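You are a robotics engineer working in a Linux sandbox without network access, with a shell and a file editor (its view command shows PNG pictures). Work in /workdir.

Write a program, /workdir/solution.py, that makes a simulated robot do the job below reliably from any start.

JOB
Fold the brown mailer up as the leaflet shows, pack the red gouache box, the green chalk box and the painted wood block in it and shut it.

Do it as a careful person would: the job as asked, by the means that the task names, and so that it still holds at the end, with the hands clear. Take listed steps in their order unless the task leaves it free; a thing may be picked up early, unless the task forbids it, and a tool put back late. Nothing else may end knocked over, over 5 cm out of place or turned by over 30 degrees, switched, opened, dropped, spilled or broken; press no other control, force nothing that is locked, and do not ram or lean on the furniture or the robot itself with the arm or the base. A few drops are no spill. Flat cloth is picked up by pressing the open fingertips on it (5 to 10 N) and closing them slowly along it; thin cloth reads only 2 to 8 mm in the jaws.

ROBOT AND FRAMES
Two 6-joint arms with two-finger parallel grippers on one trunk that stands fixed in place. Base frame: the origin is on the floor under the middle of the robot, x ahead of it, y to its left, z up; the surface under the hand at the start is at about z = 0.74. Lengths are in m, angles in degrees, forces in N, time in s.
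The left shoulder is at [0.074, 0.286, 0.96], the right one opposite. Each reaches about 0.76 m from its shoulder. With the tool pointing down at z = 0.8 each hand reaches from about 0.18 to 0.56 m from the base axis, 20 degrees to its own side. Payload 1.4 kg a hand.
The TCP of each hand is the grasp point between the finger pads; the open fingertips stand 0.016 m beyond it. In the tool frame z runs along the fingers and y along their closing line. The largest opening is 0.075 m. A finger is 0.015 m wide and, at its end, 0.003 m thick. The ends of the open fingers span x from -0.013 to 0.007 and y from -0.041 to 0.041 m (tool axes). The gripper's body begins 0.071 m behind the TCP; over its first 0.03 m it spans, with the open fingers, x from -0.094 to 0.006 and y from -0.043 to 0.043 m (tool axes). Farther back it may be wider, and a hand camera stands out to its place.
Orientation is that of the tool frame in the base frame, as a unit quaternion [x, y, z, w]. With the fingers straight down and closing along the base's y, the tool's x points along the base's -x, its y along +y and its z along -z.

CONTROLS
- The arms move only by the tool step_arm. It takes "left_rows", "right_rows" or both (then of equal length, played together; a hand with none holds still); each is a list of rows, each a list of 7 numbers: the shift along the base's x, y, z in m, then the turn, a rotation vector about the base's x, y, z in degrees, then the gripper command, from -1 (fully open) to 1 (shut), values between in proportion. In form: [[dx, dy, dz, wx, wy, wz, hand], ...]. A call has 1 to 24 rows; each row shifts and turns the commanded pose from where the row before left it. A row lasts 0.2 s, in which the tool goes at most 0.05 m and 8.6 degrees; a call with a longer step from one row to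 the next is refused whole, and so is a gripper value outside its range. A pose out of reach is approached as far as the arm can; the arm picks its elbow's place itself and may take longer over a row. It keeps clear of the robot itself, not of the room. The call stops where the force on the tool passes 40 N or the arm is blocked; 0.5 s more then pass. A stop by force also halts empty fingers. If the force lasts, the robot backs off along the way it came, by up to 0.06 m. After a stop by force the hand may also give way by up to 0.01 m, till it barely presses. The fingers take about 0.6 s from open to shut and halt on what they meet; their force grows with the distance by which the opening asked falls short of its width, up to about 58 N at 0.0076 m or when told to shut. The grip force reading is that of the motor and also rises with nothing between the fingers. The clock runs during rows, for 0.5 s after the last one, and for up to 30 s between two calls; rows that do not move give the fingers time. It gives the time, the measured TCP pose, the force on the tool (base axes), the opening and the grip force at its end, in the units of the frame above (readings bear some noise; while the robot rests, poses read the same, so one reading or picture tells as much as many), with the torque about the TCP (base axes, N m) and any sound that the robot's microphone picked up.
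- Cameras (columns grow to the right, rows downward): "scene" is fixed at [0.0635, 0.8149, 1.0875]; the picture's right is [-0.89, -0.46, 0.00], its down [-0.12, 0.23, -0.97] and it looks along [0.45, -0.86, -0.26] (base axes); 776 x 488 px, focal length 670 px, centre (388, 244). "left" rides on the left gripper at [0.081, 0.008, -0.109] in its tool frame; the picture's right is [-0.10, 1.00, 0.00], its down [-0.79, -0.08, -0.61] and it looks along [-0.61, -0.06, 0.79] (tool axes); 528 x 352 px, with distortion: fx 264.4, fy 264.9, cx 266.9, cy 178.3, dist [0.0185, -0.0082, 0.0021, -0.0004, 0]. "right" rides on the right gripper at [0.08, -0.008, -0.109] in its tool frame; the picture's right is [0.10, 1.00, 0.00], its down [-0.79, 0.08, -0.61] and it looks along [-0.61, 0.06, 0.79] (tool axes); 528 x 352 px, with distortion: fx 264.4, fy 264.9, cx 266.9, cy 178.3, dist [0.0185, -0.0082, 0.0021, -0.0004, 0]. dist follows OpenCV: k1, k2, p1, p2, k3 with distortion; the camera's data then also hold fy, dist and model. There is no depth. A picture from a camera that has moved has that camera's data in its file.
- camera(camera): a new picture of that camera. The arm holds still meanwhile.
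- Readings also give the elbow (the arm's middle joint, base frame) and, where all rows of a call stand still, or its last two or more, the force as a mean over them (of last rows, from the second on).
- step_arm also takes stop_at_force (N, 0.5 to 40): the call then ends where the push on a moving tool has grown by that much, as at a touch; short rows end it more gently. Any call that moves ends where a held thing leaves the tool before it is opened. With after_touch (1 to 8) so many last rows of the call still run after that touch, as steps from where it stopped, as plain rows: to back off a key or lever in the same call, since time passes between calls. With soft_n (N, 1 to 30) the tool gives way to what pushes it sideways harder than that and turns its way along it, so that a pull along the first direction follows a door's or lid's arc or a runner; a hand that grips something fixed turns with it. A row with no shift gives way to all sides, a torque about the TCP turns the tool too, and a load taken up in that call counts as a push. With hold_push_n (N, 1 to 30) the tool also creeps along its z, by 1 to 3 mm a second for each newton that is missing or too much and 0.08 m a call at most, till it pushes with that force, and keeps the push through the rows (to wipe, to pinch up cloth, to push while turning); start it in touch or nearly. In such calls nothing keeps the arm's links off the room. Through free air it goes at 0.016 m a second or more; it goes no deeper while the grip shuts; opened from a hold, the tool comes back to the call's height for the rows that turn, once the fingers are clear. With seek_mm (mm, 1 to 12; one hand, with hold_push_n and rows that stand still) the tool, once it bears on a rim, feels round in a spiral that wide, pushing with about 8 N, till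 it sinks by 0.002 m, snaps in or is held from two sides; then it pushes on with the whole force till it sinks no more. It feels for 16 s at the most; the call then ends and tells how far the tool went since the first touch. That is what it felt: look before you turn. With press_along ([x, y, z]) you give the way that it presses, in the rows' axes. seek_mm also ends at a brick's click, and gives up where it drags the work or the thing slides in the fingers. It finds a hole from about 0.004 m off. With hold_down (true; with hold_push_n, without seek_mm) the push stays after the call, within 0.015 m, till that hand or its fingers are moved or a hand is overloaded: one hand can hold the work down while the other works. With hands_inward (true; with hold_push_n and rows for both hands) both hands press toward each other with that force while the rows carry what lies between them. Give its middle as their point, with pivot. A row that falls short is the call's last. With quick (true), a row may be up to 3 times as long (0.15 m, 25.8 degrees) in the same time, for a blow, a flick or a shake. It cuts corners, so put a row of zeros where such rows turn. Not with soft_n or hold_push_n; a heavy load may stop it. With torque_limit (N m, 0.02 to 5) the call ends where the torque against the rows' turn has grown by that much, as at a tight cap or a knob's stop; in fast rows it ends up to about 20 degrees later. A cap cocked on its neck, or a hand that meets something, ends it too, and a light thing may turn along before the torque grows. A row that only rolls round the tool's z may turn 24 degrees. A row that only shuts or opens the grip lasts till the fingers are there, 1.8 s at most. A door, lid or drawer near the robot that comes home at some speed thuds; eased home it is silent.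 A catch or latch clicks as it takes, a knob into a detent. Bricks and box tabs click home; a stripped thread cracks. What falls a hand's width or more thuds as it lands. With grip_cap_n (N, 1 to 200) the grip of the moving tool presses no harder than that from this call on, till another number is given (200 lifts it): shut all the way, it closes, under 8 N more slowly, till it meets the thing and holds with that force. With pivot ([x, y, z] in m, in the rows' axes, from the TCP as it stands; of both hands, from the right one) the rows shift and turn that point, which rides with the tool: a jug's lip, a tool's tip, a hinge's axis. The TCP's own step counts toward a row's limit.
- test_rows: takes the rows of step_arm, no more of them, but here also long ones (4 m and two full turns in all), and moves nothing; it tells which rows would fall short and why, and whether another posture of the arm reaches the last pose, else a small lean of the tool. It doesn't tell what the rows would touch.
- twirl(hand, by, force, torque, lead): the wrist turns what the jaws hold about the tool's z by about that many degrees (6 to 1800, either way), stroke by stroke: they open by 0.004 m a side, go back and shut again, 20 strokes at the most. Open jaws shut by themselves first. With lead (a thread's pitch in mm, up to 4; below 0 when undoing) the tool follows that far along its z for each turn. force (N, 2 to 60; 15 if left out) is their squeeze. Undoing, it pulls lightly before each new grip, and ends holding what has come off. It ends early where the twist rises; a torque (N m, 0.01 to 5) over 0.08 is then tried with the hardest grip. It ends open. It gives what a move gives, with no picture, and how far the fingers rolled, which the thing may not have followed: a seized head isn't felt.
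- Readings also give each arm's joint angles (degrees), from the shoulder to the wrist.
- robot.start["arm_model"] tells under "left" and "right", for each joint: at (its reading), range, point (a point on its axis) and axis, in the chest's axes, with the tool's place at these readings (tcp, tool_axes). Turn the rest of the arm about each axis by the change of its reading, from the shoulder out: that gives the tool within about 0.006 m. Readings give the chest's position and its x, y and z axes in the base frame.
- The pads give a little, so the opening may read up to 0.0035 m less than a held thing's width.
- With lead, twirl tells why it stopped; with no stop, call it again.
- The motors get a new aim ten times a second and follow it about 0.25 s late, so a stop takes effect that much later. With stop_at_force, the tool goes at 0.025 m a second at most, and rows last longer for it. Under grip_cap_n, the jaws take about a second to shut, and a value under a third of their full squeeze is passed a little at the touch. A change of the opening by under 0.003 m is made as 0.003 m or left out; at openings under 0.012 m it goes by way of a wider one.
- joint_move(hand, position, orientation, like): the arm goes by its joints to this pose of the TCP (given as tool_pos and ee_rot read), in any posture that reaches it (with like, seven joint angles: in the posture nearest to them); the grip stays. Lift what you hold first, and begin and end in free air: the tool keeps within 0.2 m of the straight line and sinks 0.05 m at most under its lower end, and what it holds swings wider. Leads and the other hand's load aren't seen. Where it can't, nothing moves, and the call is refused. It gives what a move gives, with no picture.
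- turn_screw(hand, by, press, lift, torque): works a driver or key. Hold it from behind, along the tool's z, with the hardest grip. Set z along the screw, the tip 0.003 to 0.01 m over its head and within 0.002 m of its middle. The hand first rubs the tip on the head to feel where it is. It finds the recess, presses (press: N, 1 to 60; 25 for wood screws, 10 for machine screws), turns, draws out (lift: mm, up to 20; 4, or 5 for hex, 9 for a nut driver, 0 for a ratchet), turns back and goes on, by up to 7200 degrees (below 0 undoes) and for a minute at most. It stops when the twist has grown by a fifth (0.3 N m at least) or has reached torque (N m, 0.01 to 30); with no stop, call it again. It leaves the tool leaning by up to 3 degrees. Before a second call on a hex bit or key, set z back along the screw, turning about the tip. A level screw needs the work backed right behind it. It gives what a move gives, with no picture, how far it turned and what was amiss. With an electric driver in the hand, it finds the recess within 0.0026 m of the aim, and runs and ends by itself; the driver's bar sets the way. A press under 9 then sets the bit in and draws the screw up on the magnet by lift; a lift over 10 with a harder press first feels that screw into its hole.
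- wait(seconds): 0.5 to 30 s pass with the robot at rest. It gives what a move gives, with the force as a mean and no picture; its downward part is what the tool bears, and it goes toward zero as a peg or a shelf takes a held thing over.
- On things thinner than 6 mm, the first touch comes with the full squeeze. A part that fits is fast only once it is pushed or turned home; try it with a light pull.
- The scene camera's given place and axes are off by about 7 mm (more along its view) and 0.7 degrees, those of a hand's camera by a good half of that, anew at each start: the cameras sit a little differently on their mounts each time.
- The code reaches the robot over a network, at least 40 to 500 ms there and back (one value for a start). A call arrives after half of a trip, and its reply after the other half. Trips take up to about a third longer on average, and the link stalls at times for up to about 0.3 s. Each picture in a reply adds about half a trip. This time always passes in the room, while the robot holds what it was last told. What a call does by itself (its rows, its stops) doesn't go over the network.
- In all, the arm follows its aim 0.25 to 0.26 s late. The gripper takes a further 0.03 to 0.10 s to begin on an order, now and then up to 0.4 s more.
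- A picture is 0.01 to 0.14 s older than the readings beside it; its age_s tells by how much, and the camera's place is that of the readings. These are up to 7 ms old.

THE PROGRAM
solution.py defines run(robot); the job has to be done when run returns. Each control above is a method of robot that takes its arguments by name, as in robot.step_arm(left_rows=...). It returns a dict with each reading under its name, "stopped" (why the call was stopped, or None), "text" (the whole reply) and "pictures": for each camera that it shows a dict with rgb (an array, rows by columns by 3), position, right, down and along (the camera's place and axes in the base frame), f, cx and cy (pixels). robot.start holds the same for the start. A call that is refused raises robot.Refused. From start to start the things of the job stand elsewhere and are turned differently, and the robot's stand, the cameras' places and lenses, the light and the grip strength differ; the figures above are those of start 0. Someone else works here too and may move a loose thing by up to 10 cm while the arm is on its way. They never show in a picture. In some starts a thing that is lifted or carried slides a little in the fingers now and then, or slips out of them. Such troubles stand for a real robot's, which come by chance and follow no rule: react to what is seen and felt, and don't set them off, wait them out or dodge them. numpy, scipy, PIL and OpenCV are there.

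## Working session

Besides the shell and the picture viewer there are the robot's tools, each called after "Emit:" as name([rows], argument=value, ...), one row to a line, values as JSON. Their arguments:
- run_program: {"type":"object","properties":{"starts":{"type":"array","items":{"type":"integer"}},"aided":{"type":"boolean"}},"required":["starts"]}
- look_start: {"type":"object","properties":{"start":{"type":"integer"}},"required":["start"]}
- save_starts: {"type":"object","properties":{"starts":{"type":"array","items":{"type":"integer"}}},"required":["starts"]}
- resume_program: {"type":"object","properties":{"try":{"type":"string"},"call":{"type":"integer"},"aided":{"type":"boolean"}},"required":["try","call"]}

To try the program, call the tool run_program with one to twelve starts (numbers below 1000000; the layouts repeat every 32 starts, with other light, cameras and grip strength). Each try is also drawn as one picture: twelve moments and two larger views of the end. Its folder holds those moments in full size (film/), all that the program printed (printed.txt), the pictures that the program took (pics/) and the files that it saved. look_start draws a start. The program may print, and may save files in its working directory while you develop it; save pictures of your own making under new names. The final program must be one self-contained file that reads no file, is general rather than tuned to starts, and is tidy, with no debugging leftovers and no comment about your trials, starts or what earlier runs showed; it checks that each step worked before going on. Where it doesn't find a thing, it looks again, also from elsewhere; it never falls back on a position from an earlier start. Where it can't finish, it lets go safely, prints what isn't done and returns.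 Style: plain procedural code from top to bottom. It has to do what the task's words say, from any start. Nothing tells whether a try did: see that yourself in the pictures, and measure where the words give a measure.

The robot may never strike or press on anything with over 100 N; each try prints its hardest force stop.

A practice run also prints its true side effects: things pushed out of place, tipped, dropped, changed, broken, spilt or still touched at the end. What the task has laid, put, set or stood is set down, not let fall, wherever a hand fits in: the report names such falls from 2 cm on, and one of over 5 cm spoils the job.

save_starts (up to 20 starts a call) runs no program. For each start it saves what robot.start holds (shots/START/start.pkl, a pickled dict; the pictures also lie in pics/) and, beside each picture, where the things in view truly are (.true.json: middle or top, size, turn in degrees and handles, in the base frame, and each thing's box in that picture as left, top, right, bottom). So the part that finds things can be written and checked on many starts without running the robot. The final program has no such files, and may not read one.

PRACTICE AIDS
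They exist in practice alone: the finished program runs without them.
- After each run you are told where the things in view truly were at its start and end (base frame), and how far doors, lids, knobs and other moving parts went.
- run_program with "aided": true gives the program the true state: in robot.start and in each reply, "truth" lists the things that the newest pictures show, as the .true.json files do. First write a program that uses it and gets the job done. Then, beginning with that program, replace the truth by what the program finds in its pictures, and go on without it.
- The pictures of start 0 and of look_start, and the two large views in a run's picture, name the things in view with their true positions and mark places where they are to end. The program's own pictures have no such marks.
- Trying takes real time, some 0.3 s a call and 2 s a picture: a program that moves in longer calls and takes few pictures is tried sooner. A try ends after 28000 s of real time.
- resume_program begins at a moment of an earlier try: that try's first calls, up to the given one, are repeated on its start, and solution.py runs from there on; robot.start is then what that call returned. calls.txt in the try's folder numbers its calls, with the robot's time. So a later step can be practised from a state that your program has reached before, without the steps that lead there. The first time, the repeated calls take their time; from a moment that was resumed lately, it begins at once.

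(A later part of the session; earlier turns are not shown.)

Emit:
run_program(starts=[100,101,102,103,104,105,106,107,108,109,110,111])

```text
start 100: the program ran to its end; ended at 1034 s after 490 calls; force stops 0; side effects: none; picture: runs/070_start100/film.png
truly, at the start (base frame, m): brown mailer middle [0.315, 0.148, 0.741], turned -84.0 degrees; red gouache box middle [0.335, -0.217, 0.748], turned 47.0 degrees; brown mailer inside top [0.319, 0.148, 0.743], turned -84.0 degrees; green chalk box middle [0.448, -0.181, 0.748], turned -73.0 degrees; painted wood block middle [0.286, 0.496, 0.748], turned -58.0 degrees; brown mailer right inner wall middle [0.337, -0.052, 0.741], turned to 0.0 degrees (shut 90.0, open 0.0); brown mailer right wall top middle [0.333, -0.015, 0.741], turned to 0.0 degrees (shut 90.0, open 0.0); brown mailer right outer wall middle [0.329, 0.023, 0.741], turned to -0.0 degrees (shut 90.0, open 0.0); brown mailer left outer wall middle [0.302, 0.272, 0.741], turned to -0.0 degrees (shut 90.0, open 0.0); brown mailer left wall top middle [0.297, 0.31, 0.741], turned to 0.0 degrees (shut 90.0, open 0.0); brown mailer left back ear middle [0.392, 0.269, 0.741], turned to 0.0 degrees (shut 90.0, open 0.0); brown mailer left inner wall middle [0.293, 0.347, 0.741], turned to 0.0 degrees (shut 90.0, open 0.0); brown mailer right front ear middle [0.238, 0.026, 0.741], turned to -0.0 degrees (shut 90.0, open 0.0); brown mailer right back ear middle [0.417, 0.045, 0.741], turned to 0.0 degrees (shut 90.0, open 0.0); brown mailer left front ear middle [0.214, 0.25, 0.741], turned to -0.0 degrees (shut 90.0, open 0.0); brown mailer back wall middle [0.406, 0.157, 0.741], turned to -0.0 degrees (shut 90.0, open 0.0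)
truly, at the end (base frame, m): brown mailer left wall top middle [0.408, 0.089, 0.81], turned to 93.6 degrees (shut 90.0, open 0.0); brown mailer right wall top middle [0.398, -0.086, 0.81], turned to 93.0 degrees (shut 90.0, open 0.0); brown mailer left outer wall middle [0.408, 0.092, 0.776], turned to 89.6 degrees (shut 90.0, open 0.0); brown mailer right outer wall middle [0.397, -0.09, 0.776], turned to 89.6 degrees (shut 90.0, open 0.0); brown mailer right front ear middle [0.366, -0.084, 0.775], turned to 89.5 degrees (shut 90.0, open 0.0); brown mailer left inner wall middle [0.407, 0.085, 0.776], turned to 85.8 degrees (shut 90.0, open 0.0); brown mailer right inner wall middle [0.398, -0.083, 0.776], turned to 86.4 degrees (shut 90.0, open 0.0); brown mailer left lid wing middle [0.408, 0.077, 0.783], turned to 97.5 degrees (shut 90.0, open 0.0); yellow cloth middle [0.527, -0.425, 0.761], its own corners [[0.469, -0.4, 0.741], [0.499, -0.51, 0.741], [0.558, -0.515, 0.741], [0.622, -0.313, 0.741]], 27% lying open; brown mailer right lid wing middle [0.4, -0.075, 0.783], turned to 97.7 degrees (shut 90.0, open 0.0); brown mailer lid middle [0.403, 0.001, 0.808], turned to 91.3 degrees (shut 90.0, open 0.0); brown mailer front wall middle [0.346, 0.004, 0.776], turned to 89.3 degrees (shut 90.0, open 0.0); brown mailer tuck flap middle [0.349, 0.004, 0.775], turned to 88.3 degrees (shut 90.0, open 0.0); brown mailer back wall middle [0.458, -0.002, 0.776], turned to 91.1 degrees (shut 90.0, open 0.0)
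truly, parts that move: brown mailer right inner wall turns from 90 (shut) to 0 (open) degrees: 0 at the start, 0 to 135 on the way, 86.4 at the end; brown mailer right wall top turns from 90 (shut) to 0 (open) degrees: 0 at the start, -0.1 to 94 on the way, 93 at the end; brown mailer right outer wall turns from 90 (shut) to 0 (open) degrees: -0 at the start, -0 to 90.4 on the way, 89.6 at the end; brown mailer left outer wall turns from 90 (shut) to 0 (open) degrees: -0 at the start, -0.1 to 92.9 on the way, 89.6 at the end; brown mailer left wall top turns from 90 (shut) to 0 (open) degrees: 0 at the start, -0.7 to 94.2 on the way, 93.6 at the end; brown mailer left back ear turns from 90 (shut) to 0 (open) degrees: 0 at the start, -18.5 to 165.8 on the way, 89.5 at the end; brown mailer left inner wall turns from 90 (shut) to 0 (open) degrees: 0 at the start, 0 to 124 on the way, 85.8 at the end; brown mailer right front ear turns from 90 (shut) to 0 (open) degrees: -0 at the start, -4.3 to 171.1 on the way, 89.5 at the end
Done: finding the mailer
Done: making room on the table
Done: turning the blank
Done: lifting the front wall's edge
Done: folding the back wall
Done: folding the front wall
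Done: turning the box
Done: folding the left ears
Done: folding the right ears
Done: locking the left side
Done: locking the right side
Done: packing the red gouache box
Done: packing the green chalk box
Done: packing the painted wood block
Done: folding the tuck
Done: folding the left wing
Done: folding the right wing
Done: shutting the lid

start 101: the program ran to its end; ended at 986 s after 452 calls; force stops 1, the hardest at 40 N; side effects: none; picture: runs/070_start101/film.png
truly, at the start (base frame, m): brown mailer middle [0.467, 0.015, 0.741], turned -91.0 degrees; red gouache box middle [0.375, -0.299, 0.748], turned 39.0 degrees; brown mailer inside top [0.471, 0.015, 0.743], turned -91.0 degrees; green chalk box middle [0.564, -0.279, 0.748], turned 1.0 degrees; painted wood block middle [0.472, 0.367, 0.748], turned 141.0 degrees; brown mailer left front ear middle [0.38, 0.129, 0.741], turned to -0.0 degrees (shut 90.0, open 0.0); brown mailer front wall middle [0.377, 0.016, 0.741], turned to 0.0 degrees (shut 90.0, open 0.0); brown mailer right front ear middle [0.376, -0.096, 0.741], turned to -0.0 degrees (shut 90.0, open 0.0); brown mailer right inner wall middle [0.464, -0.186, 0.741], turned to 0.0 degrees (shut 90.0, open 0.0); brown mailer right wall top middle [0.465, -0.149, 0.741], turned to 0.0 degrees (shut 90.0, open 0.0); brown mailer left outer wall middle [0.469, 0.14, 0.741], turned to -0.0 degrees (shut 90.0, open 0.0); brown mailer right outer wall middle [0.465, -0.111, 0.741], turned to -0.0 degrees (shut 90.0, open 0.0); brown mailer left wall top middle [0.47, 0.178, 0.741], turned to 0.0 degrees (shut 90.0, open 0.0); brown mailer left inner wall middle [0.471, 0.215, 0.741], turned to 0.0 degrees (shut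 90.0, open 0.0); brown mailer left back ear middle [0.559, 0.126, 0.741], turned to 0.0 degrees (shut 90.0, open 0.0); brown mailer right back ear middle [0.555, -0.099, 0.741], turned to 0.0 degrees (shut 90.0, open 0.0)
truly, at the end (base frame, m): brown mailer left wall top middle [0.402, 0.089, 0.811], turned to 85.4 degrees (shut 90.0, open 0.0); brown mailer right wall top middle [0.393, -0.086, 0.81], turned to 93.4 degrees (shut 90.0, open 0.0); brown mailer left outer wall middle [0.402, 0.092, 0.776], turned to 89.6 degrees (shut 90.0, open 0.0); brown mailer right outer wall middle [0.392, -0.09, 0.776], turned to 89.6 degrees (shut 90.0, open 0.0); brown mailer left inner wall middle [0.402, 0.085, 0.777], turned to 93.9 degrees (shut 90.0, open 0.0); brown mailer right inner wall middle [0.393, -0.082, 0.776], turned to 86.0 degrees (shut 90.0, open 0.0); brown mailer left lid wing middle [0.403, 0.077, 0.783], turned to 98.3 degrees (shut 90.0, open 0.0); brown mailer right lid wing middle [0.395, -0.075, 0.783], turned to 97.5 degrees (shut 90.0, open 0.0); brown mailer lid middle [0.398, 0.001, 0.808], turned to 91.4 degrees (shut 90.0, open 0.0); brown mailer front wall middle [0.34, 0.004, 0.776], turned to 89.3 degrees (shut 90.0, open 0.0); brown mailer back wall middle [0.453, -0.002, 0.776], turned to 91.0 degrees (shut 90.0, open 0.0); yellow cloth middle [0.677, -0.525, 0.761], its own corners [[0.619, -0.5, 0.741], [0.649, -0.61, 0.741], [0.708, -0.615, 0.741], [0.772, -0.413, 0.741]], 27% lying open
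truly, parts that move: brown mailer left front ear turns from 90 (shut) to 0 (open) degrees: -0 at the start, -8.2 to 172 on the way, 89.5 at the end; brown mailer front wall turns from 90 (shut) to 0 (open) degrees: 0 at the start, 0 to 139.1 on the way, 89.3 at the end; brown mailer right front ear turns from 90 (shut) to 0 (open) degrees: -0 at the start, -8.2 to 169.4 on the way, 89.5 at the end; brown mailer right inner wall turns from 90 (shut) to 0 (open) degrees: 0 at the start, 0 to 133 on the way, 86 at the end; brown mailer right wall top turns from 90 (shut) to 0 (open) degrees: 0 at the start, -1.4 to 94 on the way, 93.4 at the end; brown mailer left outer wall turns from 90 (shut) to 0 (open) degrees: -0 at the start, -0 to 93 on the way, 89.6 at the end; brown mailer right outer wall turns from 90 (shut) to 0 (open) degrees: -0 at the start, -0 to 90.4 on the way, 89.6 at the end; brown mailer left wall top turns from 90 (shut) to 0 (open) degrees: 0 at the start, 0 to 86.7 on the way, 85.4 at the end
Done: finding the mailer
Done: making room on the table
Done: turning the blank
Done: lifting the front wall's edge
Done: folding the back wall
Done: folding the front wall
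Done: turning the box
Done: folding the left ears
Done: folding the right ears
Done: locking the left side
Done: locking the right side
Done: packing the red gouache box
Done: packing the green chalk box
Done: packing the painted wood block
Done: folding the tuck
Done: folding the left wing
Done: folding the right wing
Done: shutting the lid

start 102: the program ran to its end; ended at 917 s after 447 calls; force stops 0; side effects: none; picture: runs/070_start102/film.png
truly, at the start (base frame, m): brown mailer middle [0.301, -0.007, 0.741], turned -83.0 degrees; red gouache box middle [0.226, -0.385, 0.748], turned -120.0 degrees; brown mailer inside top [0.305, -0.007, 0.743], turned -83.0 degrees; green chalk box middle [0.346, -0.372, 0.748], turned 7.0 degrees; painted wood block middle [0.38, 0.318, 0.748], turned -53.0 degrees; brown mailer right inner wall middle [0.324, -0.206, 0.741], turned to 0.0 degrees (shut 90.0, open 0.0); brown mailer right wall top middle [0.32, -0.169, 0.741], turned to 0.0 degrees (shut 90.0, open 0.0); brown mailer front wall middle [0.211, -0.017, 0.741], turned to 0.0 degrees (shut 90.0, open 0.0); brown mailer right outer wall middle [0.316, -0.132, 0.741], turned to -0.0 degrees (shut 90.0, open 0.0); brown mailer left outer wall middle [0.287, 0.118, 0.741], turned to -0.0 degrees (shut 90.0, open 0.0); brown mailer left front ear middle [0.199, 0.095, 0.741], turned to -0.0 degrees (shut 90.0, open 0.0); brown mailer back wall middle [0.392, 0.003, 0.741], turned to -0.0 degrees (shut 90.0, open 0.0); brown mailer right back ear middle [0.403, -0.109, 0.741], turned to 0.0 degrees (shut 90.0, open 0.0); brown mailer right front ear middle [0.225, -0.129, 0.741], turned to -0.0 degrees (shut 90.0, open 0.0);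 brown mailer left wall top middle [0.282, 0.155, 0.741], turned to 0.0 degrees (shut 90.0, open 0.0); brown mailer left back ear middle [0.377, 0.115, 0.741], turned to 0.0 degrees (shut 90.0, open 0.0)
truly, at the end (base frame, m): brown mailer left wall top middle [0.395, 0.089, 0.81], turned to 92.2 degrees (shut 90.0, open 0.0); brown mailer right wall top middle [0.388, -0.086, 0.811], turned to 86.8 degrees (shut 90.0, open 0.0); brown mailer left outer wall middle [0.395, 0.093, 0.776], turned to 89.6 degrees (shut 90.0, open 0.0); brown mailer right outer wall middle [0.388, -0.089, 0.776], turned to 89.6 degrees (shut 90.0, open 0.0); brown mailer right inner wall middle [0.388, -0.082, 0.777], turned to 92.6 degrees (shut 90.0, open 0.0); brown mailer left lid wing middle [0.396, 0.078, 0.783], turned to 97.9 degrees (shut 90.0, open 0.0); brown mailer right lid wing middle [0.39, -0.075, 0.783], turned to 97.1 degrees (shut 90.0, open 0.0); blue t-shirt middle [0.531, 0.538, 0.772], its own corners (two of the hem, then the upper outer ends) [[0.535, 0.459, 0.741], [0.527, 0.531, 0.741], [0.629, 0.587, 0.741], [0.454, 0.483, 0.741]], the middle of its top edge [0.553, 0.622, 0.745], 21% lying open; brown mailer lid middle [0.392, 0.002, 0.808], turned to 91.5 degrees (shut 90.0, open 0.0); brown mailer front wall middle [0.334, 0.004, 0.776], turned to 89.4 degrees (shut 90.0, open 0.0); brown mailer back wall middle [0.447, 0.0, 0.776], turned to 90.9 degrees (shut 90.0, open 0.0); yellow cloth middle [0.527, -0.625, 0.761], its own corners [[0.469, -0.6, 0.741], [0.499, -0.71, 0.741], [0.558, -0.715, 0.741], [0.622, -0.513, 0.741]], 27% lying open
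truly, parts that move: brown mailer right inner wall turns from 90 (shut) to 0 (open) degrees: 0 at the start, 0 to 134.9 on the way, 92.6 at the end; brown mailer right wall top turns from 90 (shut) to 0 (open) degrees: 0 at the start, 0 to 87.2 on the way, 86.8 at the end; brown mailer front wall turns from 90 (shut) to 0 (open) degrees: 0 at the start, 0 to 138.5 on the way, 89.4 at the end; brown mailer right outer wall turns from 90 (shut) to 0 (open) degrees: -0 at the start, -0 to 90.4 on the way, 89.6 at the end; brown mailer left outer wall turns from 90 (shut) to 0 (open) degrees: -0 at the start, -0 to 93.6 on the way, 89.6 at the end; brown mailer left front ear turns from 90 (shut) to 0 (open) degrees: -0 at the start, -7.2 to 169.1 on the way, 89.5 at the end; brown mailer back wall turns from 90 (shut) to 0 (open) degrees: -0 at the start, -0 to 140 on the way, 90.9 at the end; brown mailer right back ear turns from 90 (shut) to 0 (open) degrees: 0 at the start, -10.3 to 152.9 on the way, 89.5 at the end
Done: finding the mailer
Done: making room on the table
Done: turning the blank
Done: lifting the front wall's edge
Done: folding the back wall
Done: folding the front wall
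Done: turning the box
Done: folding the left ears
Done: folding the right ears
Done: locking the left side
Done: locking the right side
Done: packing the red gouache box
Done: packing the green chalk box
Done: packing the painted wood block
Done: folding the tuck
Done: folding the left wing
Done: folding the right wing
Done: shutting the lid

start 103: the program ran to its end; ended at 940 s after 440 calls; force stops 0; side effects: none; picture: runs/070_start103/film.png
truly, at the start (base frame, m): brown mailer middle [0.416, 0.035, 0.741], turned -122.0 degrees; red gouache box middle [0.313, -0.257, 0.748], turned 9.0 degrees; brown mailer inside top [0.419, 0.033, 0.743], turned -122.0 degrees; green chalk box middle [0.411, -0.271, 0.748], turned -135.0 degrees; painted wood block middle [0.383, 0.428, 0.748], turned 93.0 degrees; brown mailer right inner wall middle [0.311, -0.136, 0.741], turned to 0.0 degrees (shut 90.0, open 0.0); brown mailer right wall top middle [0.33, -0.105, 0.741], turned to 0.0 degrees (shut 90.0, open 0.0); brown mailer left front ear middle [0.398, 0.178, 0.741], turned to -0.0 degrees (shut 90.0, open 0.0); brown mailer right outer wall middle [0.35, -0.072, 0.741], turned to -0.0 degrees (shut 90.0, open 0.0); brown mailer front wall middle [0.339, 0.082, 0.741], turned to 0.0 degrees (shut 90.0, open 0.0); brown mailer right front ear middle [0.281, -0.014, 0.741], turned to -0.0 degrees (shut 90.0, open 0.0); brown mailer right back ear middle [0.433, -0.108, 0.741], turned to 0.0 degrees (shut 90.0, open 0.0); brown mailer left outer wall middle [0.481, 0.142, 0.741], turned to -0.0 degrees (shut 90.0, open 0.0); brown mailer left wall top middle [0.501, 0.174, 0.741], turned to 0.0 degrees (shut 90.0, open 0.0);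 brown mailer left inner wall middle [0.521, 0.206, 0.741], turned to 0.0 degrees (shut 90.0, open 0.0); brown mailer right lid wing middle [0.515, -0.149, 0.741], turned to 0.0 degrees (shut 90.0, open 0.0)
truly, at the end (base frame, m): brown mailer left wall top middle [0.398, 0.092, 0.811], turned to 83.9 degrees (shut 90.0, open 0.0); brown mailer right wall top middle [0.372, -0.081, 0.81], turned to 93.1 degrees (shut 90.0, open 0.0); brown mailer left outer wall middle [0.398, 0.095, 0.776], turned to 89.6 degrees (shut 90.0, open 0.0); brown mailer right outer wall middle [0.371, -0.085, 0.776], turned to 89.6 degrees (shut 90.0, open 0.0); brown mailer left inner wall middle [0.397, 0.088, 0.777], turned to 95.5 degrees (shut 90.0, open 0.0); brown mailer left lid wing middle [0.398, 0.08, 0.783], turned to 98.1 degrees (shut 90.0, open 0.0); brown mailer right inner wall middle [0.372, -0.078, 0.776], turned to 86.3 degrees (shut 90.0, open 0.0); brown mailer right lid wing middle [0.375, -0.07, 0.783], turned to 97.1 degrees (shut 90.0, open 0.0); brown mailer lid middle [0.385, 0.005, 0.808], turned to 91.4 degrees (shut 90.0, open 0.0); brown mailer front wall middle [0.328, 0.014, 0.776], turned to 89.3 degrees (shut 90.0, open 0.0); brown mailer tuck flap middle [0.331, 0.013, 0.775], turned to 88.2 degrees (shut 90.0, open 0.0); yellow cloth middle [0.577, -0.475, 0.761], its own corners [[0.519, -0.45, 0.741], [0.549, -0.56, 0.741], [0.608, -0.565, 0.741], [0.672, -0.363, 0.741]], 27% lying open; brown mailer back wall middle [0.44, -0.003, 0.776], turned to 91.0 degrees (shut 90.0, open 0.0)
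truly, parts that move: brown mailer right inner wall turns from 90 (shut) to 0 (open) degrees: 0 at the start, 0 to 133 on the way, 86.3 at the end; brown mailer right wall top turns from 90 (shut) to 0 (open) degrees: 0 at the start, -1.3 to 94.1 on the way, 93.1 at the end; brown mailer left front ear turns from 90 (shut) to 0 (open) degrees: -0 at the start, -8.4 to 171.9 on the way, 89.5 at the end; brown mailer right outer wall turns from 90 (shut) to 0 (open) degrees: -0 at the start, -0 to 90.4 on the way, 89.6 at the end; brown mailer front wall turns from 90 (shut) to 0 (open) degrees: 0 at the start, 0 to 139.1 on the way, 89.3 at the end; brown mailer right front ear turns from 90 (shut) to 0 (open) degrees: -0 at the start, -8.4 to 172 on the way, 89.5 at the end; brown mailer right back ear turns from 90 (shut) to 0 (open) degrees: 0 at the start, -1.2 to 157.3 on the way, 89.5 at the end; brown mailer left outer wall turns from 90 (shut) to 0 (open) degrees: -0 at the start, -0 to 93.1 on the way, 89.6 at the end
Done: finding the mailer
Done: making room on the table
Done: turning the blank
Done: lifting the front wall's edge
Done: folding the back wall
Done: folding the front wall
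Done: turning the box
Done: folding the left ears
Done: folding the right ears
Done: locking the left side
Done: locking the right side
Done: packing the red gouache box
Done: packing the green chalk box
Done: packing the painted wood block
Done: folding the tuck
Done: folding the left wing
Done: folding the right wing
Done: shutting the lid

start 104: the program ran to its end; ended at 991 s after 450 calls; force stops 0; side effects: none; picture: runs/070_start104/film.png
truly, at the start (base frame, m): brown mailer middle [0.382, -0.009, 0.741], turned -110.0 degrees; red gouache box middle [0.309, -0.351, 0.748], turned 160.0 degrees; brown mailer inside top [0.385, -0.011, 0.743], turned -110.0 degrees; green chalk box middle [0.411, -0.318, 0.748], turned -69.0 degrees; painted wood block middle [0.408, 0.362, 0.748], turned 61.0 degrees; brown mailer front wall middle [0.297, 0.022, 0.741], turned to 0.0 degrees (shut 90.0, open 0.0); brown mailer left front ear middle [0.337, 0.127, 0.741], turned to -0.0 degrees (shut 90.0, open 0.0); brown mailer right front ear middle [0.259, -0.084, 0.741], turned to -0.0 degrees (shut 90.0, open 0.0); brown mailer left outer wall middle [0.425, 0.108, 0.741], turned to -0.0 degrees (shut 90.0, open 0.0); brown mailer left wall top middle [0.438, 0.144, 0.741], turned to 0.0 degrees (shut 90.0, open 0.0); brown mailer right outer wall middle [0.338, -0.127, 0.741], turned to -0.0 degrees (shut 90.0, open 0.0); brown mailer left inner wall middle [0.451, 0.179, 0.741], turned to 0.0 degrees (shut 90.0, open 0.0); brown mailer back wall middle [0.467, -0.041, 0.741], turned to -0.0 degrees (shut 90.0, open 0.0); brown mailer right wall top middle [0.325, -0.162, 0.741], turned to 0.0 degrees (shut 90.0, open 0.0);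 brown mailer left back ear middle [0.505, 0.065, 0.741], turned to 0.0 degrees (shut 90.0, open 0.0); brown mailer right back ear middle [0.427, -0.146, 0.741], turned to 0.0 degrees (shut 90.0, open 0.0)
truly, at the end (base frame, m): brown mailer right wall top middle [0.4, -0.085, 0.81], turned to 93.2 degrees (shut 90.0, open 0.0); brown mailer left wall top middle [0.409, 0.09, 0.811], turned to 85.4 degrees (shut 90.0, open 0.0); brown mailer right outer wall middle [0.4, -0.089, 0.776], turned to 89.6 degrees (shut 90.0, open 0.0); brown mailer left outer wall middle [0.41, 0.093, 0.776], turned to 89.6 degrees (shut 90.0, open 0.0); brown mailer left inner wall middle [0.409, 0.086, 0.777], turned to 94.0 degrees (shut 90.0, open 0.0); brown mailer right inner wall middle [0.401, -0.082, 0.776], turned to 86.2 degrees (shut 90.0, open 0.0); brown mailer right lid wing middle [0.403, -0.074, 0.783], turned to 97.6 degrees (shut 90.0, open 0.0); brown mailer left lid wing middle [0.411, 0.078, 0.783], turned to 98.0 degrees (shut 90.0, open 0.0); brown mailer lid middle [0.405, 0.002, 0.808], turned to 91.5 degrees (shut 90.0, open 0.0); brown mailer front wall middle [0.348, 0.005, 0.776], turned to 89.4 degrees (shut 90.0, open 0.0); brown mailer back wall middle [0.461, -0.001, 0.776], turned to 90.9 degrees (shut 90.0, open 0.0); yellow cloth middle [0.577, -0.575, 0.761], its own corners [[0.519, -0.55, 0.741], [0.549, -0.66, 0.741], [0.608, -0.665, 0.741], [0.672, -0.463, 0.741]], 27% lying open; blue t-shirt middle [0.581, 0.588, 0.772], its own corners (two of the hem, then the upper outer ends) [[0.586, 0.509, 0.741], [0.577, 0.581, 0.741], [0.679, 0.637, 0.741], [0.504, 0.533, 0.741]], the middle of its top edge [0.603, 0.672, 0.745], 21% lying open
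truly, parts that move: brown mailer front wall turns from 90 (shut) to 0 (open) degrees: 0 at the start, 0 to 137.2 on the way, 89.4 at the end; brown mailer left front ear turns from 90 (shut) to 0 (open) degrees: -0 at the start, -4.8 to 170.8 on the way, 89.5 at the end; brown mailer right front ear turns from 90 (shut) to 0 (open) degrees: -0 at the start, -4.8 to 172 on the way, 89.5 at the end; brown mailer left outer wall turns from 90 (shut) to 0 (open) degrees: -0 at the start, -0 to 93.4 on the way, 89.6 at the end; brown mailer left wall top turns from 90 (shut) to 0 (open) degrees: 0 at the start, -0.3 to 86.7 on the way, 85.4 at the end; brown mailer right outer wall turns from 90 (shut) to 0 (open) degrees: -0 at the start, -0.1 to 90.4 on the way, 89.6 at the end; brown mailer left inner wall turns from 90 (shut) to 0 (open) degrees: 0 at the start, 0 to 125.8 on the way, 94 at the end; brown mailer back wall turns from 90 (shut) to 0 (open) degrees: -0 at the start, -0 to 140.4 on the way, 90.9 at the end
Done: finding the mailer
Done: making room on the table
Done: turning the blank
Done: lifting the front wall's edge
Done: folding the back wall
Done: folding the front wall
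Done: turning the box
Done: folding the left ears
Done: folding the right ears
Done: locking the left side
Done: locking the right side
Done: packing the red gouache box
Done: packing the green chalk box
Done: packing the painted wood block
Done: folding the tuck
Done: folding the left wing
Done: folding the right wing
Done: shutting the lid

start 105: the program ran to its end; ended at 1015 s after 433 calls; force stops 1, the hardest at 42 N; side effects: none; picture: runs/070_start105/film.png
truly, at the start (base frame, m): brown mailer middle [0.489, 0.125, 0.741], turned -166.0 degrees; red gouache box middle [0.369, -0.243, 0.748], turned -24.0 degrees; brown mailer inside top [0.49, 0.121, 0.743], turned -166.0 degrees; green chalk box middle [0.595, -0.264, 0.748], turned -67.0 degrees; painted wood block middle [0.443, 0.405, 0.748], turned 160.0 degrees; brown mailer right front ear middle [0.358, 0.186, 0.741], turned to -0.0 degrees (shut 90.0, open 0.0); brown mailer right wall top middle [0.33, 0.086, 0.741], turned to -0.0 degrees (shut 90.0, open 0.0); brown mailer right inner wall middle [0.294, 0.078, 0.741], turned to -0.0 degrees (shut 90.0, open 0.0); brown mailer right outer wall middle [0.367, 0.095, 0.741], turned to -0.0 degrees (shut 90.0, open 0.0); brown mailer front wall middle [0.467, 0.213, 0.741], turned to 0.0 degrees (shut 90.0, open 0.0); brown mailer right back ear middle [0.401, 0.011, 0.741], turned to 0.0 degrees (shut 90.0, open 0.0); brown mailer back wall middle [0.511, 0.037, 0.741], turned to -0.0 degrees (shut 90.0, open 0.0); brown mailer right lid wing middle [0.43, -0.075, 0.741], turned to 0.0 degrees (shut 90.0, open 0.0); brown mailer left front ear middle [0.577, 0.239, 0.741], turned to -0.0 degrees (shut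 90.0, open 0.0); brown mailer left outer wall middle [0.611, 0.155, 0.741], turned to -0.0 degrees (shut 90.0, open 0.0); brown mailer lid middle [0.532, -0.05, 0.741], turned to -0.0 degrees (shut 90.0, open 0.0)
truly, at the end (base frame, m): brown mailer right wall top middle [0.39, -0.087, 0.81], turned to 90.8 degrees (shut 90.0, open 0.0); brown mailer left wall top middle [0.406, 0.088, 0.811], turned to 84.6 degrees (shut 90.0, open 0.0); brown mailer right outer wall middle [0.39, -0.09, 0.776], turned to 89.6 degrees (shut 90.0, open 0.0); brown mailer left outer wall middle [0.406, 0.091, 0.776], turned to 89.6 degrees (shut 90.0, open 0.0); brown mailer right inner wall middle [0.39, -0.083, 0.776], turned to 88.6 degrees (shut 90.0, open 0.0); brown mailer right lid wing middle [0.393, -0.075, 0.783], turned to 98.6 degrees (shut 90.0, open 0.0); brown mailer left inner wall middle [0.406, 0.084, 0.777], turned to 94.8 degrees (shut 90.0, open 0.0); brown mailer left lid wing middle [0.406, 0.076, 0.783], turned to 98.3 degrees (shut 90.0, open 0.0); brown mailer lid middle [0.398, 0.0, 0.808], turned to 91.3 degrees (shut 90.0, open 0.0); brown mailer front wall middle [0.341, 0.006, 0.776], turned to 89.3 degrees (shut 90.0, open 0.0); brown mailer back wall middle [0.454, -0.005, 0.776], turned to 91.1 degrees (shut 90.0, open 0.0); yellow cloth middle [0.677, -0.475, 0.761], its own corners [[0.619, -0.45, 0.741], [0.649, -0.56, 0.741], [0.708, -0.565, 0.741], [0.772, -0.363, 0.741]], 27% lying open
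truly, parts that move: brown mailer right front ear turns from 90 (shut) to 0 (open) degrees: -0 at the start, -4.8 to 171.1 on the way, 89.5 at the end; brown mailer right wall top turns from 90 (shut) to 0 (open) degrees: -0 at the start, -0 to 91.1 on the way, 90.8 at the end; brown mailer right inner wall turns from 90 (shut) to 0 (open) degrees: -0 at the start, -0 to 132.5 on the way, 88.6 at the end; brown mailer right outer wall turns from 90 (shut) to 0 (open) degrees: -0 at the start, -0 to 90.4 on the way, 89.6 at the end; brown mailer front wall turns from 90 (shut) to 0 (open) degrees: 0 at the start, 0 to 137.2 on the way, 89.3 at the end; brown mailer right back ear turns from 90 (shut) to 0 (open) degrees: 0 at the start, -11.9 to 154 on the way, 89.5 at the end; brown mailer back wall turns from 90 (shut) to 0 (open) degrees: -0 at the start, -0 to 140.8 on the way, 91.1 at the end; brown mailer right lid wing turns from 90 (shut) to 0 (open) degrees: 0 at the start, 0 to 172 on the way, 98.6 at the end
Done: finding the mailer
Done: making room on the table
Done: turning the blank
Done: lifting the front wall's edge
Done: folding the back wall
Done: folding the front wall
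Done: turning the box
Done: folding the left ears
Done: folding the right ears
Done: locking the left side
Done: locking the right side
Done: packing the red gouache box
Done: packing the green chalk box
Done: packing the painted wood block
Done: folding the tuck
Done: folding the left wing
Done: folding the right wing
Done: shutting the lid

start 106: the program ran to its end; ended at 1165 s after 485 calls; force stops 0; side effects: none; picture: runs/070_start106/film.png
truly, at the start (base frame, m): brown mailer middle [0.452, 0.107, 0.741], turned -124.0 degrees; red gouache box middle [0.439, -0.248, 0.748], turned -102.0 degrees; brown mailer inside top [0.455, 0.105, 0.743], turned -124.0 degrees; green chalk box middle [0.592, -0.26, 0.748], turned 109.0 degrees; painted wood block middle [0.431, 0.42, 0.748], turned -139.0 degrees; brown mailer right inner wall middle [0.34, -0.059, 0.741], turned to 0.0 degrees (shut 90.0, open 0.0); brown mailer right wall top middle [0.36, -0.028, 0.741], turned to 0.0 degrees (shut 90.0, open 0.0); brown mailer right outer wall middle [0.382, 0.003, 0.741], turned to -0.0 degrees (shut 90.0, open 0.0); brown mailer right front ear middle [0.315, 0.064, 0.741], turned to -0.0 degrees (shut 90.0, open 0.0); brown mailer right back ear middle [0.463, -0.036, 0.741], turned to 0.0 degrees (shut 90.0, open 0.0); brown mailer front wall middle [0.377, 0.158, 0.741], turned to 0.0 degrees (shut 90.0, open 0.0); brown mailer right lid wing middle [0.542, -0.081, 0.741], turned to 0.0 degrees (shut 90.0, open 0.0); brown mailer left front ear middle [0.441, 0.251, 0.741], turned to -0.0 degrees (shut 90.0, open 0.0); brown mailer back wall middle [0.527, 0.056, 0.741], turned to -0.0 degrees (shut 90.0, open 0.0); brown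 mailer lid middle [0.601, 0.006, 0.741], turned to -0.0 degrees (shut 90.0, open 0.0); brown mailer left outer wall middle [0.522, 0.211, 0.741], turned to -0.0 degrees (shut 90.0, open 0.0)
truly, at the end (base frame, m): brown mailer right wall top middle [0.368, -0.091, 0.81], turned to 93.1 degrees (shut 90.0, open 0.0); brown mailer right outer wall middle [0.368, -0.094, 0.776], turned to 89.6 degrees (shut 90.0, open 0.0); brown mailer left wall top middle [0.393, 0.083, 0.811], turned to 87.2 degrees (shut 90.0, open 0.0); brown mailer right inner wall middle [0.369, -0.087, 0.776], turned to 86.3 degrees (shut 90.0, open 0.0); brown mailer right lid wing middle [0.372, -0.079, 0.783], turned to 98.5 degrees (shut 90.0, open 0.0); brown mailer left outer wall middle [0.393, 0.086, 0.776], turned to 89.6 degrees (shut 90.0, open 0.0); brown mailer left inner wall middle [0.392, 0.079, 0.777], turned to 92.1 degrees (shut 90.0, open 0.0); brown mailer left lid wing middle [0.393, 0.071, 0.783], turned to 97.8 degrees (shut 90.0, open 0.0); brown mailer lid middle [0.381, -0.004, 0.808], turned to 91.4 degrees (shut 90.0, open 0.0); brown mailer back wall middle [0.436, -0.012, 0.776], turned to 91.0 degrees (shut 90.0, open 0.0); brown mailer tuck flap middle [0.327, 0.004, 0.775], turned to 88.2 degrees (shut 90.0, open 0.0); brown mailer front wall middle [0.324, 0.004, 0.776], turned to 89.4 degrees (shut 90.0, open 0.0); yellow cloth middle [0.677, -0.475, 0.761], its own corners [[0.619, -0.45, 0.741], [0.649, -0.56, 0.741], [0.708, -0.565, 0.741], [0.772, -0.362, 0.741]], 27% lying open
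truly, parts that move: brown mailer right inner wall turns from 90 (shut) to 0 (open) degrees: 0 at the start, 0 to 132.7 on the way, 86.3 at the end; brown mailer right wall top turns from 90 (shut) to 0 (open) degrees: 0 at the start, 0 to 94 on the way, 93.1 at the end; brown mailer right outer wall turns from 90 (shut) to 0 (open) degrees: -0 at the start, -0 to 90.4 on the way, 89.6 at the end; brown mailer right front ear turns from 90 (shut) to 0 (open) degrees: -0 at the start, -5.3 to 171.7 on the way, 89.5 at the end; brown mailer right back ear turns from 90 (shut) to 0 (open) degrees: 0 at the start, -14.7 to 149.4 on the way, 89.5 at the end; brown mailer front wall turns from 90 (shut) to 0 (open) degrees: 0 at the start, 0 to 137.6 on the way, 89.4 at the end; brown mailer right lid wing turns from 90 (shut) to 0 (open) degrees: 0 at the start, -3.2 to 172 on the way, 98.5 at the end; brown mailer left front ear turns from 90 (shut) to 0 (open) degrees: -0 at the start, -5.3 to 170.4 on the way, 89.5 at the end
Done: finding the mailer
Done: making room on the table
Done: turning the blank
Done: lifting the front wall's edge
Done: folding the back wall
Done: folding the front wall
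Done: turning the box
Done: folding the left ears
Done: folding the right ears
Done: locking the left side
Done: locking the right side
Done: packing the red gouache box
Done: packing the green chalk box
Done: packing the painted wood block
Done: folding the tuck
Done: folding the left wing
Done: folding the right wing
Done: shutting the lid

start 107: the program ran to its end; ended at 1056 s after 481 calls; force stops 0; side effects: none; picture: runs/070_start107/film.png
truly, at the start (base frame, m): brown mailer middle [0.303, 0.003, 0.741], turned -109.0 degrees; red gouache box middle [0.252, -0.318, 0.748], turned -48.0 degrees; brown mailer inside top [0.307, 0.001, 0.743], turned -109.0 degrees; green chalk box middle [0.391, -0.344, 0.748], turned 1.0 degrees; painted wood block middle [0.375, 0.361, 0.748], turned 141.0 degrees; brown mailer front wall middle [0.217, 0.032, 0.741], turned to 0.0 degrees (shut 90.0, open 0.0); brown mailer left front ear middle [0.255, 0.138, 0.741], turned to -0.0 degrees (shut 90.0, open 0.0); brown mailer left outer wall middle [0.344, 0.121, 0.741], turned to -0.0 degrees (shut 90.0, open 0.0); brown mailer left wall top middle [0.356, 0.157, 0.741], turned to 0.0 degrees (shut 90.0, open 0.0); brown mailer back wall middle [0.389, -0.027, 0.741], turned to -0.0 degrees (shut 90.0, open 0.0); brown mailer left back ear middle [0.424, 0.08, 0.741], turned to 0.0 degrees (shut 90.0, open 0.0); brown mailer right front ear middle [0.181, -0.074, 0.741], turned to -0.0 degrees (shut 90.0, open 0.0); brown mailer left inner wall middle [0.368, 0.192, 0.741], turned to 0.0 degrees (shut 90.0, open 0.0); brown mailer right outer wall middle [0.262, -0.116, 0.741], turned to -0.0 degrees (shut 90.0, open 0.0); brown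 mailer right inner wall middle [0.237, -0.187, 0.741], turned to 0.0 degrees (shut 90.0, open 0.0); brown mailer right back ear middle [0.351, -0.133, 0.741], turned to 0.0 degrees (shut 90.0, open 0.0)
truly, at the end (base frame, m): brown mailer right wall top middle [0.392, -0.089, 0.811], turned to 87.5 degrees (shut 90.0, open 0.0); brown mailer left wall top middle [0.404, 0.086, 0.811], turned to 86.5 degrees (shut 90.0, open 0.0); brown mailer right outer wall middle [0.392, -0.092, 0.776], turned to 89.6 degrees (shut 90.0, open 0.0); brown mailer right inner wall middle [0.393, -0.085, 0.777], turned to 91.9 degrees (shut 90.0, open 0.0); brown mailer left outer wall middle [0.404, 0.09, 0.776], turned to 89.6 degrees (shut 90.0, open 0.0); brown mailer right lid wing middle [0.395, -0.077, 0.783], turned to 98.2 degrees (shut 90.0, open 0.0); brown mailer left inner wall middle [0.403, 0.083, 0.777], turned to 92.9 degrees (shut 90.0, open 0.0); brown mailer left lid wing middle [0.405, 0.075, 0.783], turned to 97.3 degrees (shut 90.0, open 0.0); brown mailer lid middle [0.398, -0.001, 0.808], turned to 91.4 degrees (shut 90.0, open 0.0); brown mailer front wall middle [0.341, 0.003, 0.776], turned to 89.4 degrees (shut 90.0, open 0.0); brown mailer back wall middle [0.454, -0.005, 0.776], turned to 91.0 degrees (shut 90.0, open 0.0); yellow cloth middle [0.527, -0.575, 0.761], its own corners [[0.469, -0.55, 0.741], [0.499, -0.66, 0.741], [0.558, -0.665, 0.741], [0.622, -0.463, 0.741]], 27% lying open; blue t-shirt middle [0.531, 0.588, 0.772], its own corners (two of the hem, then the upper outer ends) [[0.536, 0.509, 0.741], [0.527, 0.581, 0.741], [0.629, 0.637, 0.741], [0.454, 0.533, 0.741]], the middle of its top edge [0.553, 0.672, 0.745], 21% lying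 open
truly, parts that move: brown mailer front wall turns from 90 (shut) to 0 (open) degrees: 0 at the start, 0 to 137.3 on the way, 89.4 at the end; brown mailer left front ear turns from 90 (shut) to 0 (open) degrees: -0 at the start, -4.8 to 169.4 on the way, 89.5 at the end; brown mailer left outer wall turns from 90 (shut) to 0 (open) degrees: -0 at the start, -0 to 93 on the way, 89.6 at the end; brown mailer left wall top turns from 90 (shut) to 0 (open) degrees: 0 at the start, -1.6 to 87.8 on the way, 86.5 at the end; brown mailer back wall turns from 90 (shut) to 0 (open) degrees: -0 at the start, -0 to 142.4 on the way, 91 at the end; brown mailer left back ear turns from 90 (shut) to 0 (open) degrees: 0 at the start, -15.7 to 163.4 on the way, 89.5 at the end; brown mailer right front ear turns from 90 (shut) to 0 (open) degrees: -0 at the start, -4.8 to 169.1 on the way, 89.5 at the end; brown mailer left inner wall turns from 90 (shut) to 0 (open) degrees: 0 at the start, 0 to 134.1 on the way, 92.9 at the end
Done: finding the mailer
Done: making room on the table
Done: turning the blank
Done: lifting the front wall's edge
Done: folding the back wall
Done: folding the front wall
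Done: turning the box
Done: folding the left ears
Done: folding the right ears
Done: locking the left side
Done: locking the right side
Done: packing the red gouache box
Done: packing the green chalk box
Done: packing the painted wood block
Done: folding the tuck
Done: folding the left wing
Done: folding the right wing
Done: shutting the lid

start 108: the program ran to its end; ended at 1005 s after 459 calls; force stops 0; side effects: none; picture: runs/070_start108/film.png
truly, at the start (base frame, m): brown mailer middle [0.461, 0.027, 0.741], turned -96.0 degrees; red gouache box middle [0.418, -0.347, 0.748], turned 174.0 degrees; brown mailer inside top [0.465, 0.027, 0.743], turned -96.0 degrees; green chalk box middle [0.578, -0.342, 0.748], turned 33.0 degrees; painted wood block middle [0.526, 0.372, 0.748], turned -101.0 degrees; brown mailer left front ear middle [0.384, 0.149, 0.741], turned to -0.0 degrees (shut 90.0, open 0.0); brown mailer front wall middle [0.371, 0.037, 0.741], turned to 0.0 degrees (shut 90.0, open 0.0); brown mailer right front ear middle [0.36, -0.075, 0.741], turned to -0.0 degrees (shut 90.0, open 0.0); brown mailer left outer wall middle [0.475, 0.152, 0.741], turned to -0.0 degrees (shut 90.0, open 0.0); brown mailer left wall top middle [0.479, 0.19, 0.741], turned to 0.0 degrees (shut 90.0, open 0.0); brown mailer right inner wall middle [0.44, -0.172, 0.741], turned to 0.0 degrees (shut 90.0, open 0.0); brown mailer right wall top middle [0.444, -0.135, 0.741], turned to 0.0 degrees (shut 90.0, open 0.0); brown mailer right outer wall middle [0.448, -0.098, 0.741], turned to -0.0 degrees (shut 90.0, open 0.0); brown mailer left inner wall middle [0.483, 0.227, 0.741], turned to 0.0 degrees (shut 90.0, open 0.0);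 brown mailer left back ear middle [0.563, 0.13, 0.741], turned to 0.0 degrees (shut 90.0, open 0.0); brown mailer back wall middle [0.552, 0.017, 0.741], turned to -0.0 degrees (shut 90.0, open 0.0)
truly, at the end (base frame, m): brown mailer right wall top middle [0.392, -0.088, 0.81], turned to 93.0 degrees (shut 90.0, open 0.0); brown mailer left wall top middle [0.399, 0.088, 0.811], turned to 85.2 degrees (shut 90.0, open 0.0); brown mailer right outer wall middle [0.392, -0.091, 0.776], turned to 89.6 degrees (shut 90.0, open 0.0); brown mailer right front ear middle [0.361, -0.087, 0.775], turned to 89.5 degrees (shut 90.0, open 0.0); brown mailer left outer wall middle [0.399, 0.091, 0.776], turned to 89.6 degrees (shut 90.0, open 0.0); brown mailer right inner wall middle [0.392, -0.084, 0.776], turned to 86.4 degrees (shut 90.0, open 0.0); brown mailer left inner wall middle [0.399, 0.084, 0.777], turned to 94.2 degrees (shut 90.0, open 0.0); brown mailer right lid wing middle [0.394, -0.076, 0.783], turned to 97.3 degrees (shut 90.0, open 0.0); brown mailer left lid wing middle [0.4, 0.076, 0.783], turned to 96.6 degrees (shut 90.0, open 0.0); brown mailer lid middle [0.396, 0.0, 0.808], turned to 91.3 degrees (shut 90.0, open 0.0); brown mailer front wall middle [0.339, 0.002, 0.776], turned to 89.3 degrees (shut 90.0, open 0.0); brown mailer back wall middle [0.451, -0.002, 0.776], turned to 91.1 degrees (shut 90.0, open 0.0)
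truly, parts that move: brown mailer left front ear turns from 90 (shut) to 0 (open) degrees: -0 at the start, -4.5 to 170.8 on the way, 89.5 at the end; brown mailer front wall turns from 90 (shut) to 0 (open) degrees: 0 at the start, 0 to 137.1 on the way, 89.3 at the end; brown mailer right front ear turns from 90 (shut) to 0 (open) degrees: -0 at the start, -4.5 to 171.1 on the way, 89.5 at the end; brown mailer left outer wall turns from 90 (shut) to 0 (open) degrees: -0 at the start, -0 to 93.1 on the way, 89.6 at the end; brown mailer left wall top turns from 90 (shut) to 0 (open) degrees: 0 at the start, -1 to 86.6 on the way, 85.2 at the end; brown mailer right inner wall turns from 90 (shut) to 0 (open) degrees: 0 at the start, -0.1 to 132.5 on the way, 86.4 at the end; brown mailer right wall top turns from 90 (shut) to 0 (open) degrees: 0 at the start, -1.2 to 94.1 on the way, 93 at the end; brown mailer right outer wall turns from 90 (shut) to 0 (open) degrees: -0 at the start, -0 to 90.4 on the way, 89.6 at the end
Done: finding the mailer
Done: making room on the table
Done: turning the blank
Done: lifting the front wall's edge
Done: folding the back wall
Done: folding the front wall
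Done: turning the box
Done: folding the left ears
Done: folding the right ears
Done: locking the left side
Done: locking the right side
Done: packing the red gouache box
Done: packing the green chalk box
Done: packing the painted wood block
Done: folding the tuck
Done: folding the left wing
Done: folding the right wing
Done: shutting the lid

start 109: the program ran to its end; ended at 1014 s after 451 calls; force stops 0; side effects: none; picture: runs/070_start109/film.png
truly, at the start (base frame, m): brown mailer middle [0.433, 0.188, 0.741], turned -134.0 degrees; red gouache box middle [0.363, -0.204, 0.748], turned -156.0 degrees; brown mailer inside top [0.436, 0.185, 0.743], turned -134.0 degrees; green chalk box middle [0.493, -0.181, 0.748], turned -143.0 degrees; painted wood block middle [0.387, 0.497, 0.748], turned 135.0 degrees; brown mailer front wall middle [0.368, 0.252, 0.741], turned to 0.0 degrees (shut 90.0, open 0.0); brown mailer right inner wall middle [0.293, 0.045, 0.741], turned to 0.0 degrees (shut 90.0, open 0.0); brown mailer right front ear middle [0.29, 0.17, 0.741], turned to -0.0 degrees (shut 90.0, open 0.0); brown mailer right wall top middle [0.319, 0.071, 0.741], turned to 0.0 degrees (shut 90.0, open 0.0); brown mailer right outer wall middle [0.345, 0.098, 0.741], turned to -0.0 degrees (shut 90.0, open 0.0); brown mailer left front ear middle [0.448, 0.331, 0.741], turned to -0.0 degrees (shut 90.0, open 0.0); brown mailer right back ear middle [0.418, 0.045, 0.741], turned to 0.0 degrees (shut 90.0, open 0.0); brown mailer right lid wing middle [0.488, -0.013, 0.741], turned to 0.0 degrees (shut 90.0, open 0.0); brown mailer left outer wall middle [0.521, 0.278, 0.741], turned to -0.0 degrees (shut 90.0, open 0.0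); brown mailer back wall middle [0.498, 0.124, 0.741], turned to -0.0 degrees (shut 90.0, open 0.0); brown mailer left wall top middle [0.548, 0.305, 0.741], turned to 0.0 degrees (shut 90.0, open 0.0)
truly, at the end (base frame, m): brown mailer right wall top middle [0.38, -0.091, 0.81], turned to 93.2 degrees (shut 90.0, open 0.0); brown mailer left wall top middle [0.395, 0.084, 0.811], turned to 84.4 degrees (shut 90.0, open 0.0); brown mailer right outer wall middle [0.379, -0.094, 0.776], turned to 89.6 degrees (shut 90.0, open 0.0); brown mailer left outer wall middle [0.395, 0.087, 0.776], turned to 89.6 degrees (shut 90.0, open 0.0); brown mailer right inner wall middle [0.38, -0.087, 0.776], turned to 86.2 degrees (shut 90.0, open 0.0); brown mailer left inner wall middle [0.394, 0.08, 0.777], turned to 95.0 degrees (shut 90.0, open 0.0); brown mailer right lid wing middle [0.382, -0.079, 0.783], turned to 98.7 degrees (shut 90.0, open 0.0); brown mailer left lid wing middle [0.395, 0.072, 0.783], turned to 97.7 degrees (shut 90.0, open 0.0); yellow cloth middle [0.577, -0.425, 0.761], its own corners [[0.519, -0.4, 0.741], [0.549, -0.51, 0.741], [0.608, -0.515, 0.741], [0.672, -0.313, 0.741]], 27% lying open; brown mailer lid middle [0.387, -0.003, 0.808], turned to 91.3 degrees (shut 90.0, open 0.0); brown mailer front wall middle [0.33, 0.001, 0.776], turned to 89.3 degrees (shut 90.0, open 0.0); brown mailer back wall middle [0.443, -0.008, 0.776], turned to 91.1 degrees (shut 90.0, open 0.0)
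truly, parts that move: brown mailer front wall turns from 90 (shut) to 0 (open) degrees: 0 at the start, 0 to 137.4 on the way, 89.3 at the end; brown mailer right inner wall turns from 90 (shut) to 0 (open) degrees: 0 at the start, -0.1 to 132.5 on the way, 86.2 at the end; brown mailer right front ear turns from 90 (shut) to 0 (open) degrees: -0 at the start, -5 to 171.6 on the way, 89.5 at the end; brown mailer right wall top turns from 90 (shut) to 0 (open) degrees: 0 at the start, -1 to 94 on the way, 93.2 at the end; brown mailer right outer wall turns from 90 (shut) to 0 (open) degrees: -0 at the start, -0 to 90.4 on the way, 89.6 at the end; brown mailer left front ear turns from 90 (shut) to 0 (open) degrees: -0 at the start, -5 to 169.5 on the way, 89.5 at the end; brown mailer right back ear turns from 90 (shut) to 0 (open) degrees: 0 at the start, -12.4 to 150.7 on the way, 89.5 at the end; brown mailer right lid wing turns from 90 (shut) to 0 (open) degrees: 0 at the start, -0.1 to 172 on the way, 98.7 at the end
Done: finding the mailer
Done: making room on the table
Done: turning the blank
Done: lifting the front wall's edge
Done: folding the back wall
Done: folding the front wall
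Done: turning the box
Done: folding the left ears
Done: folding the right ears
Done: locking the left side
Done: locking the right side
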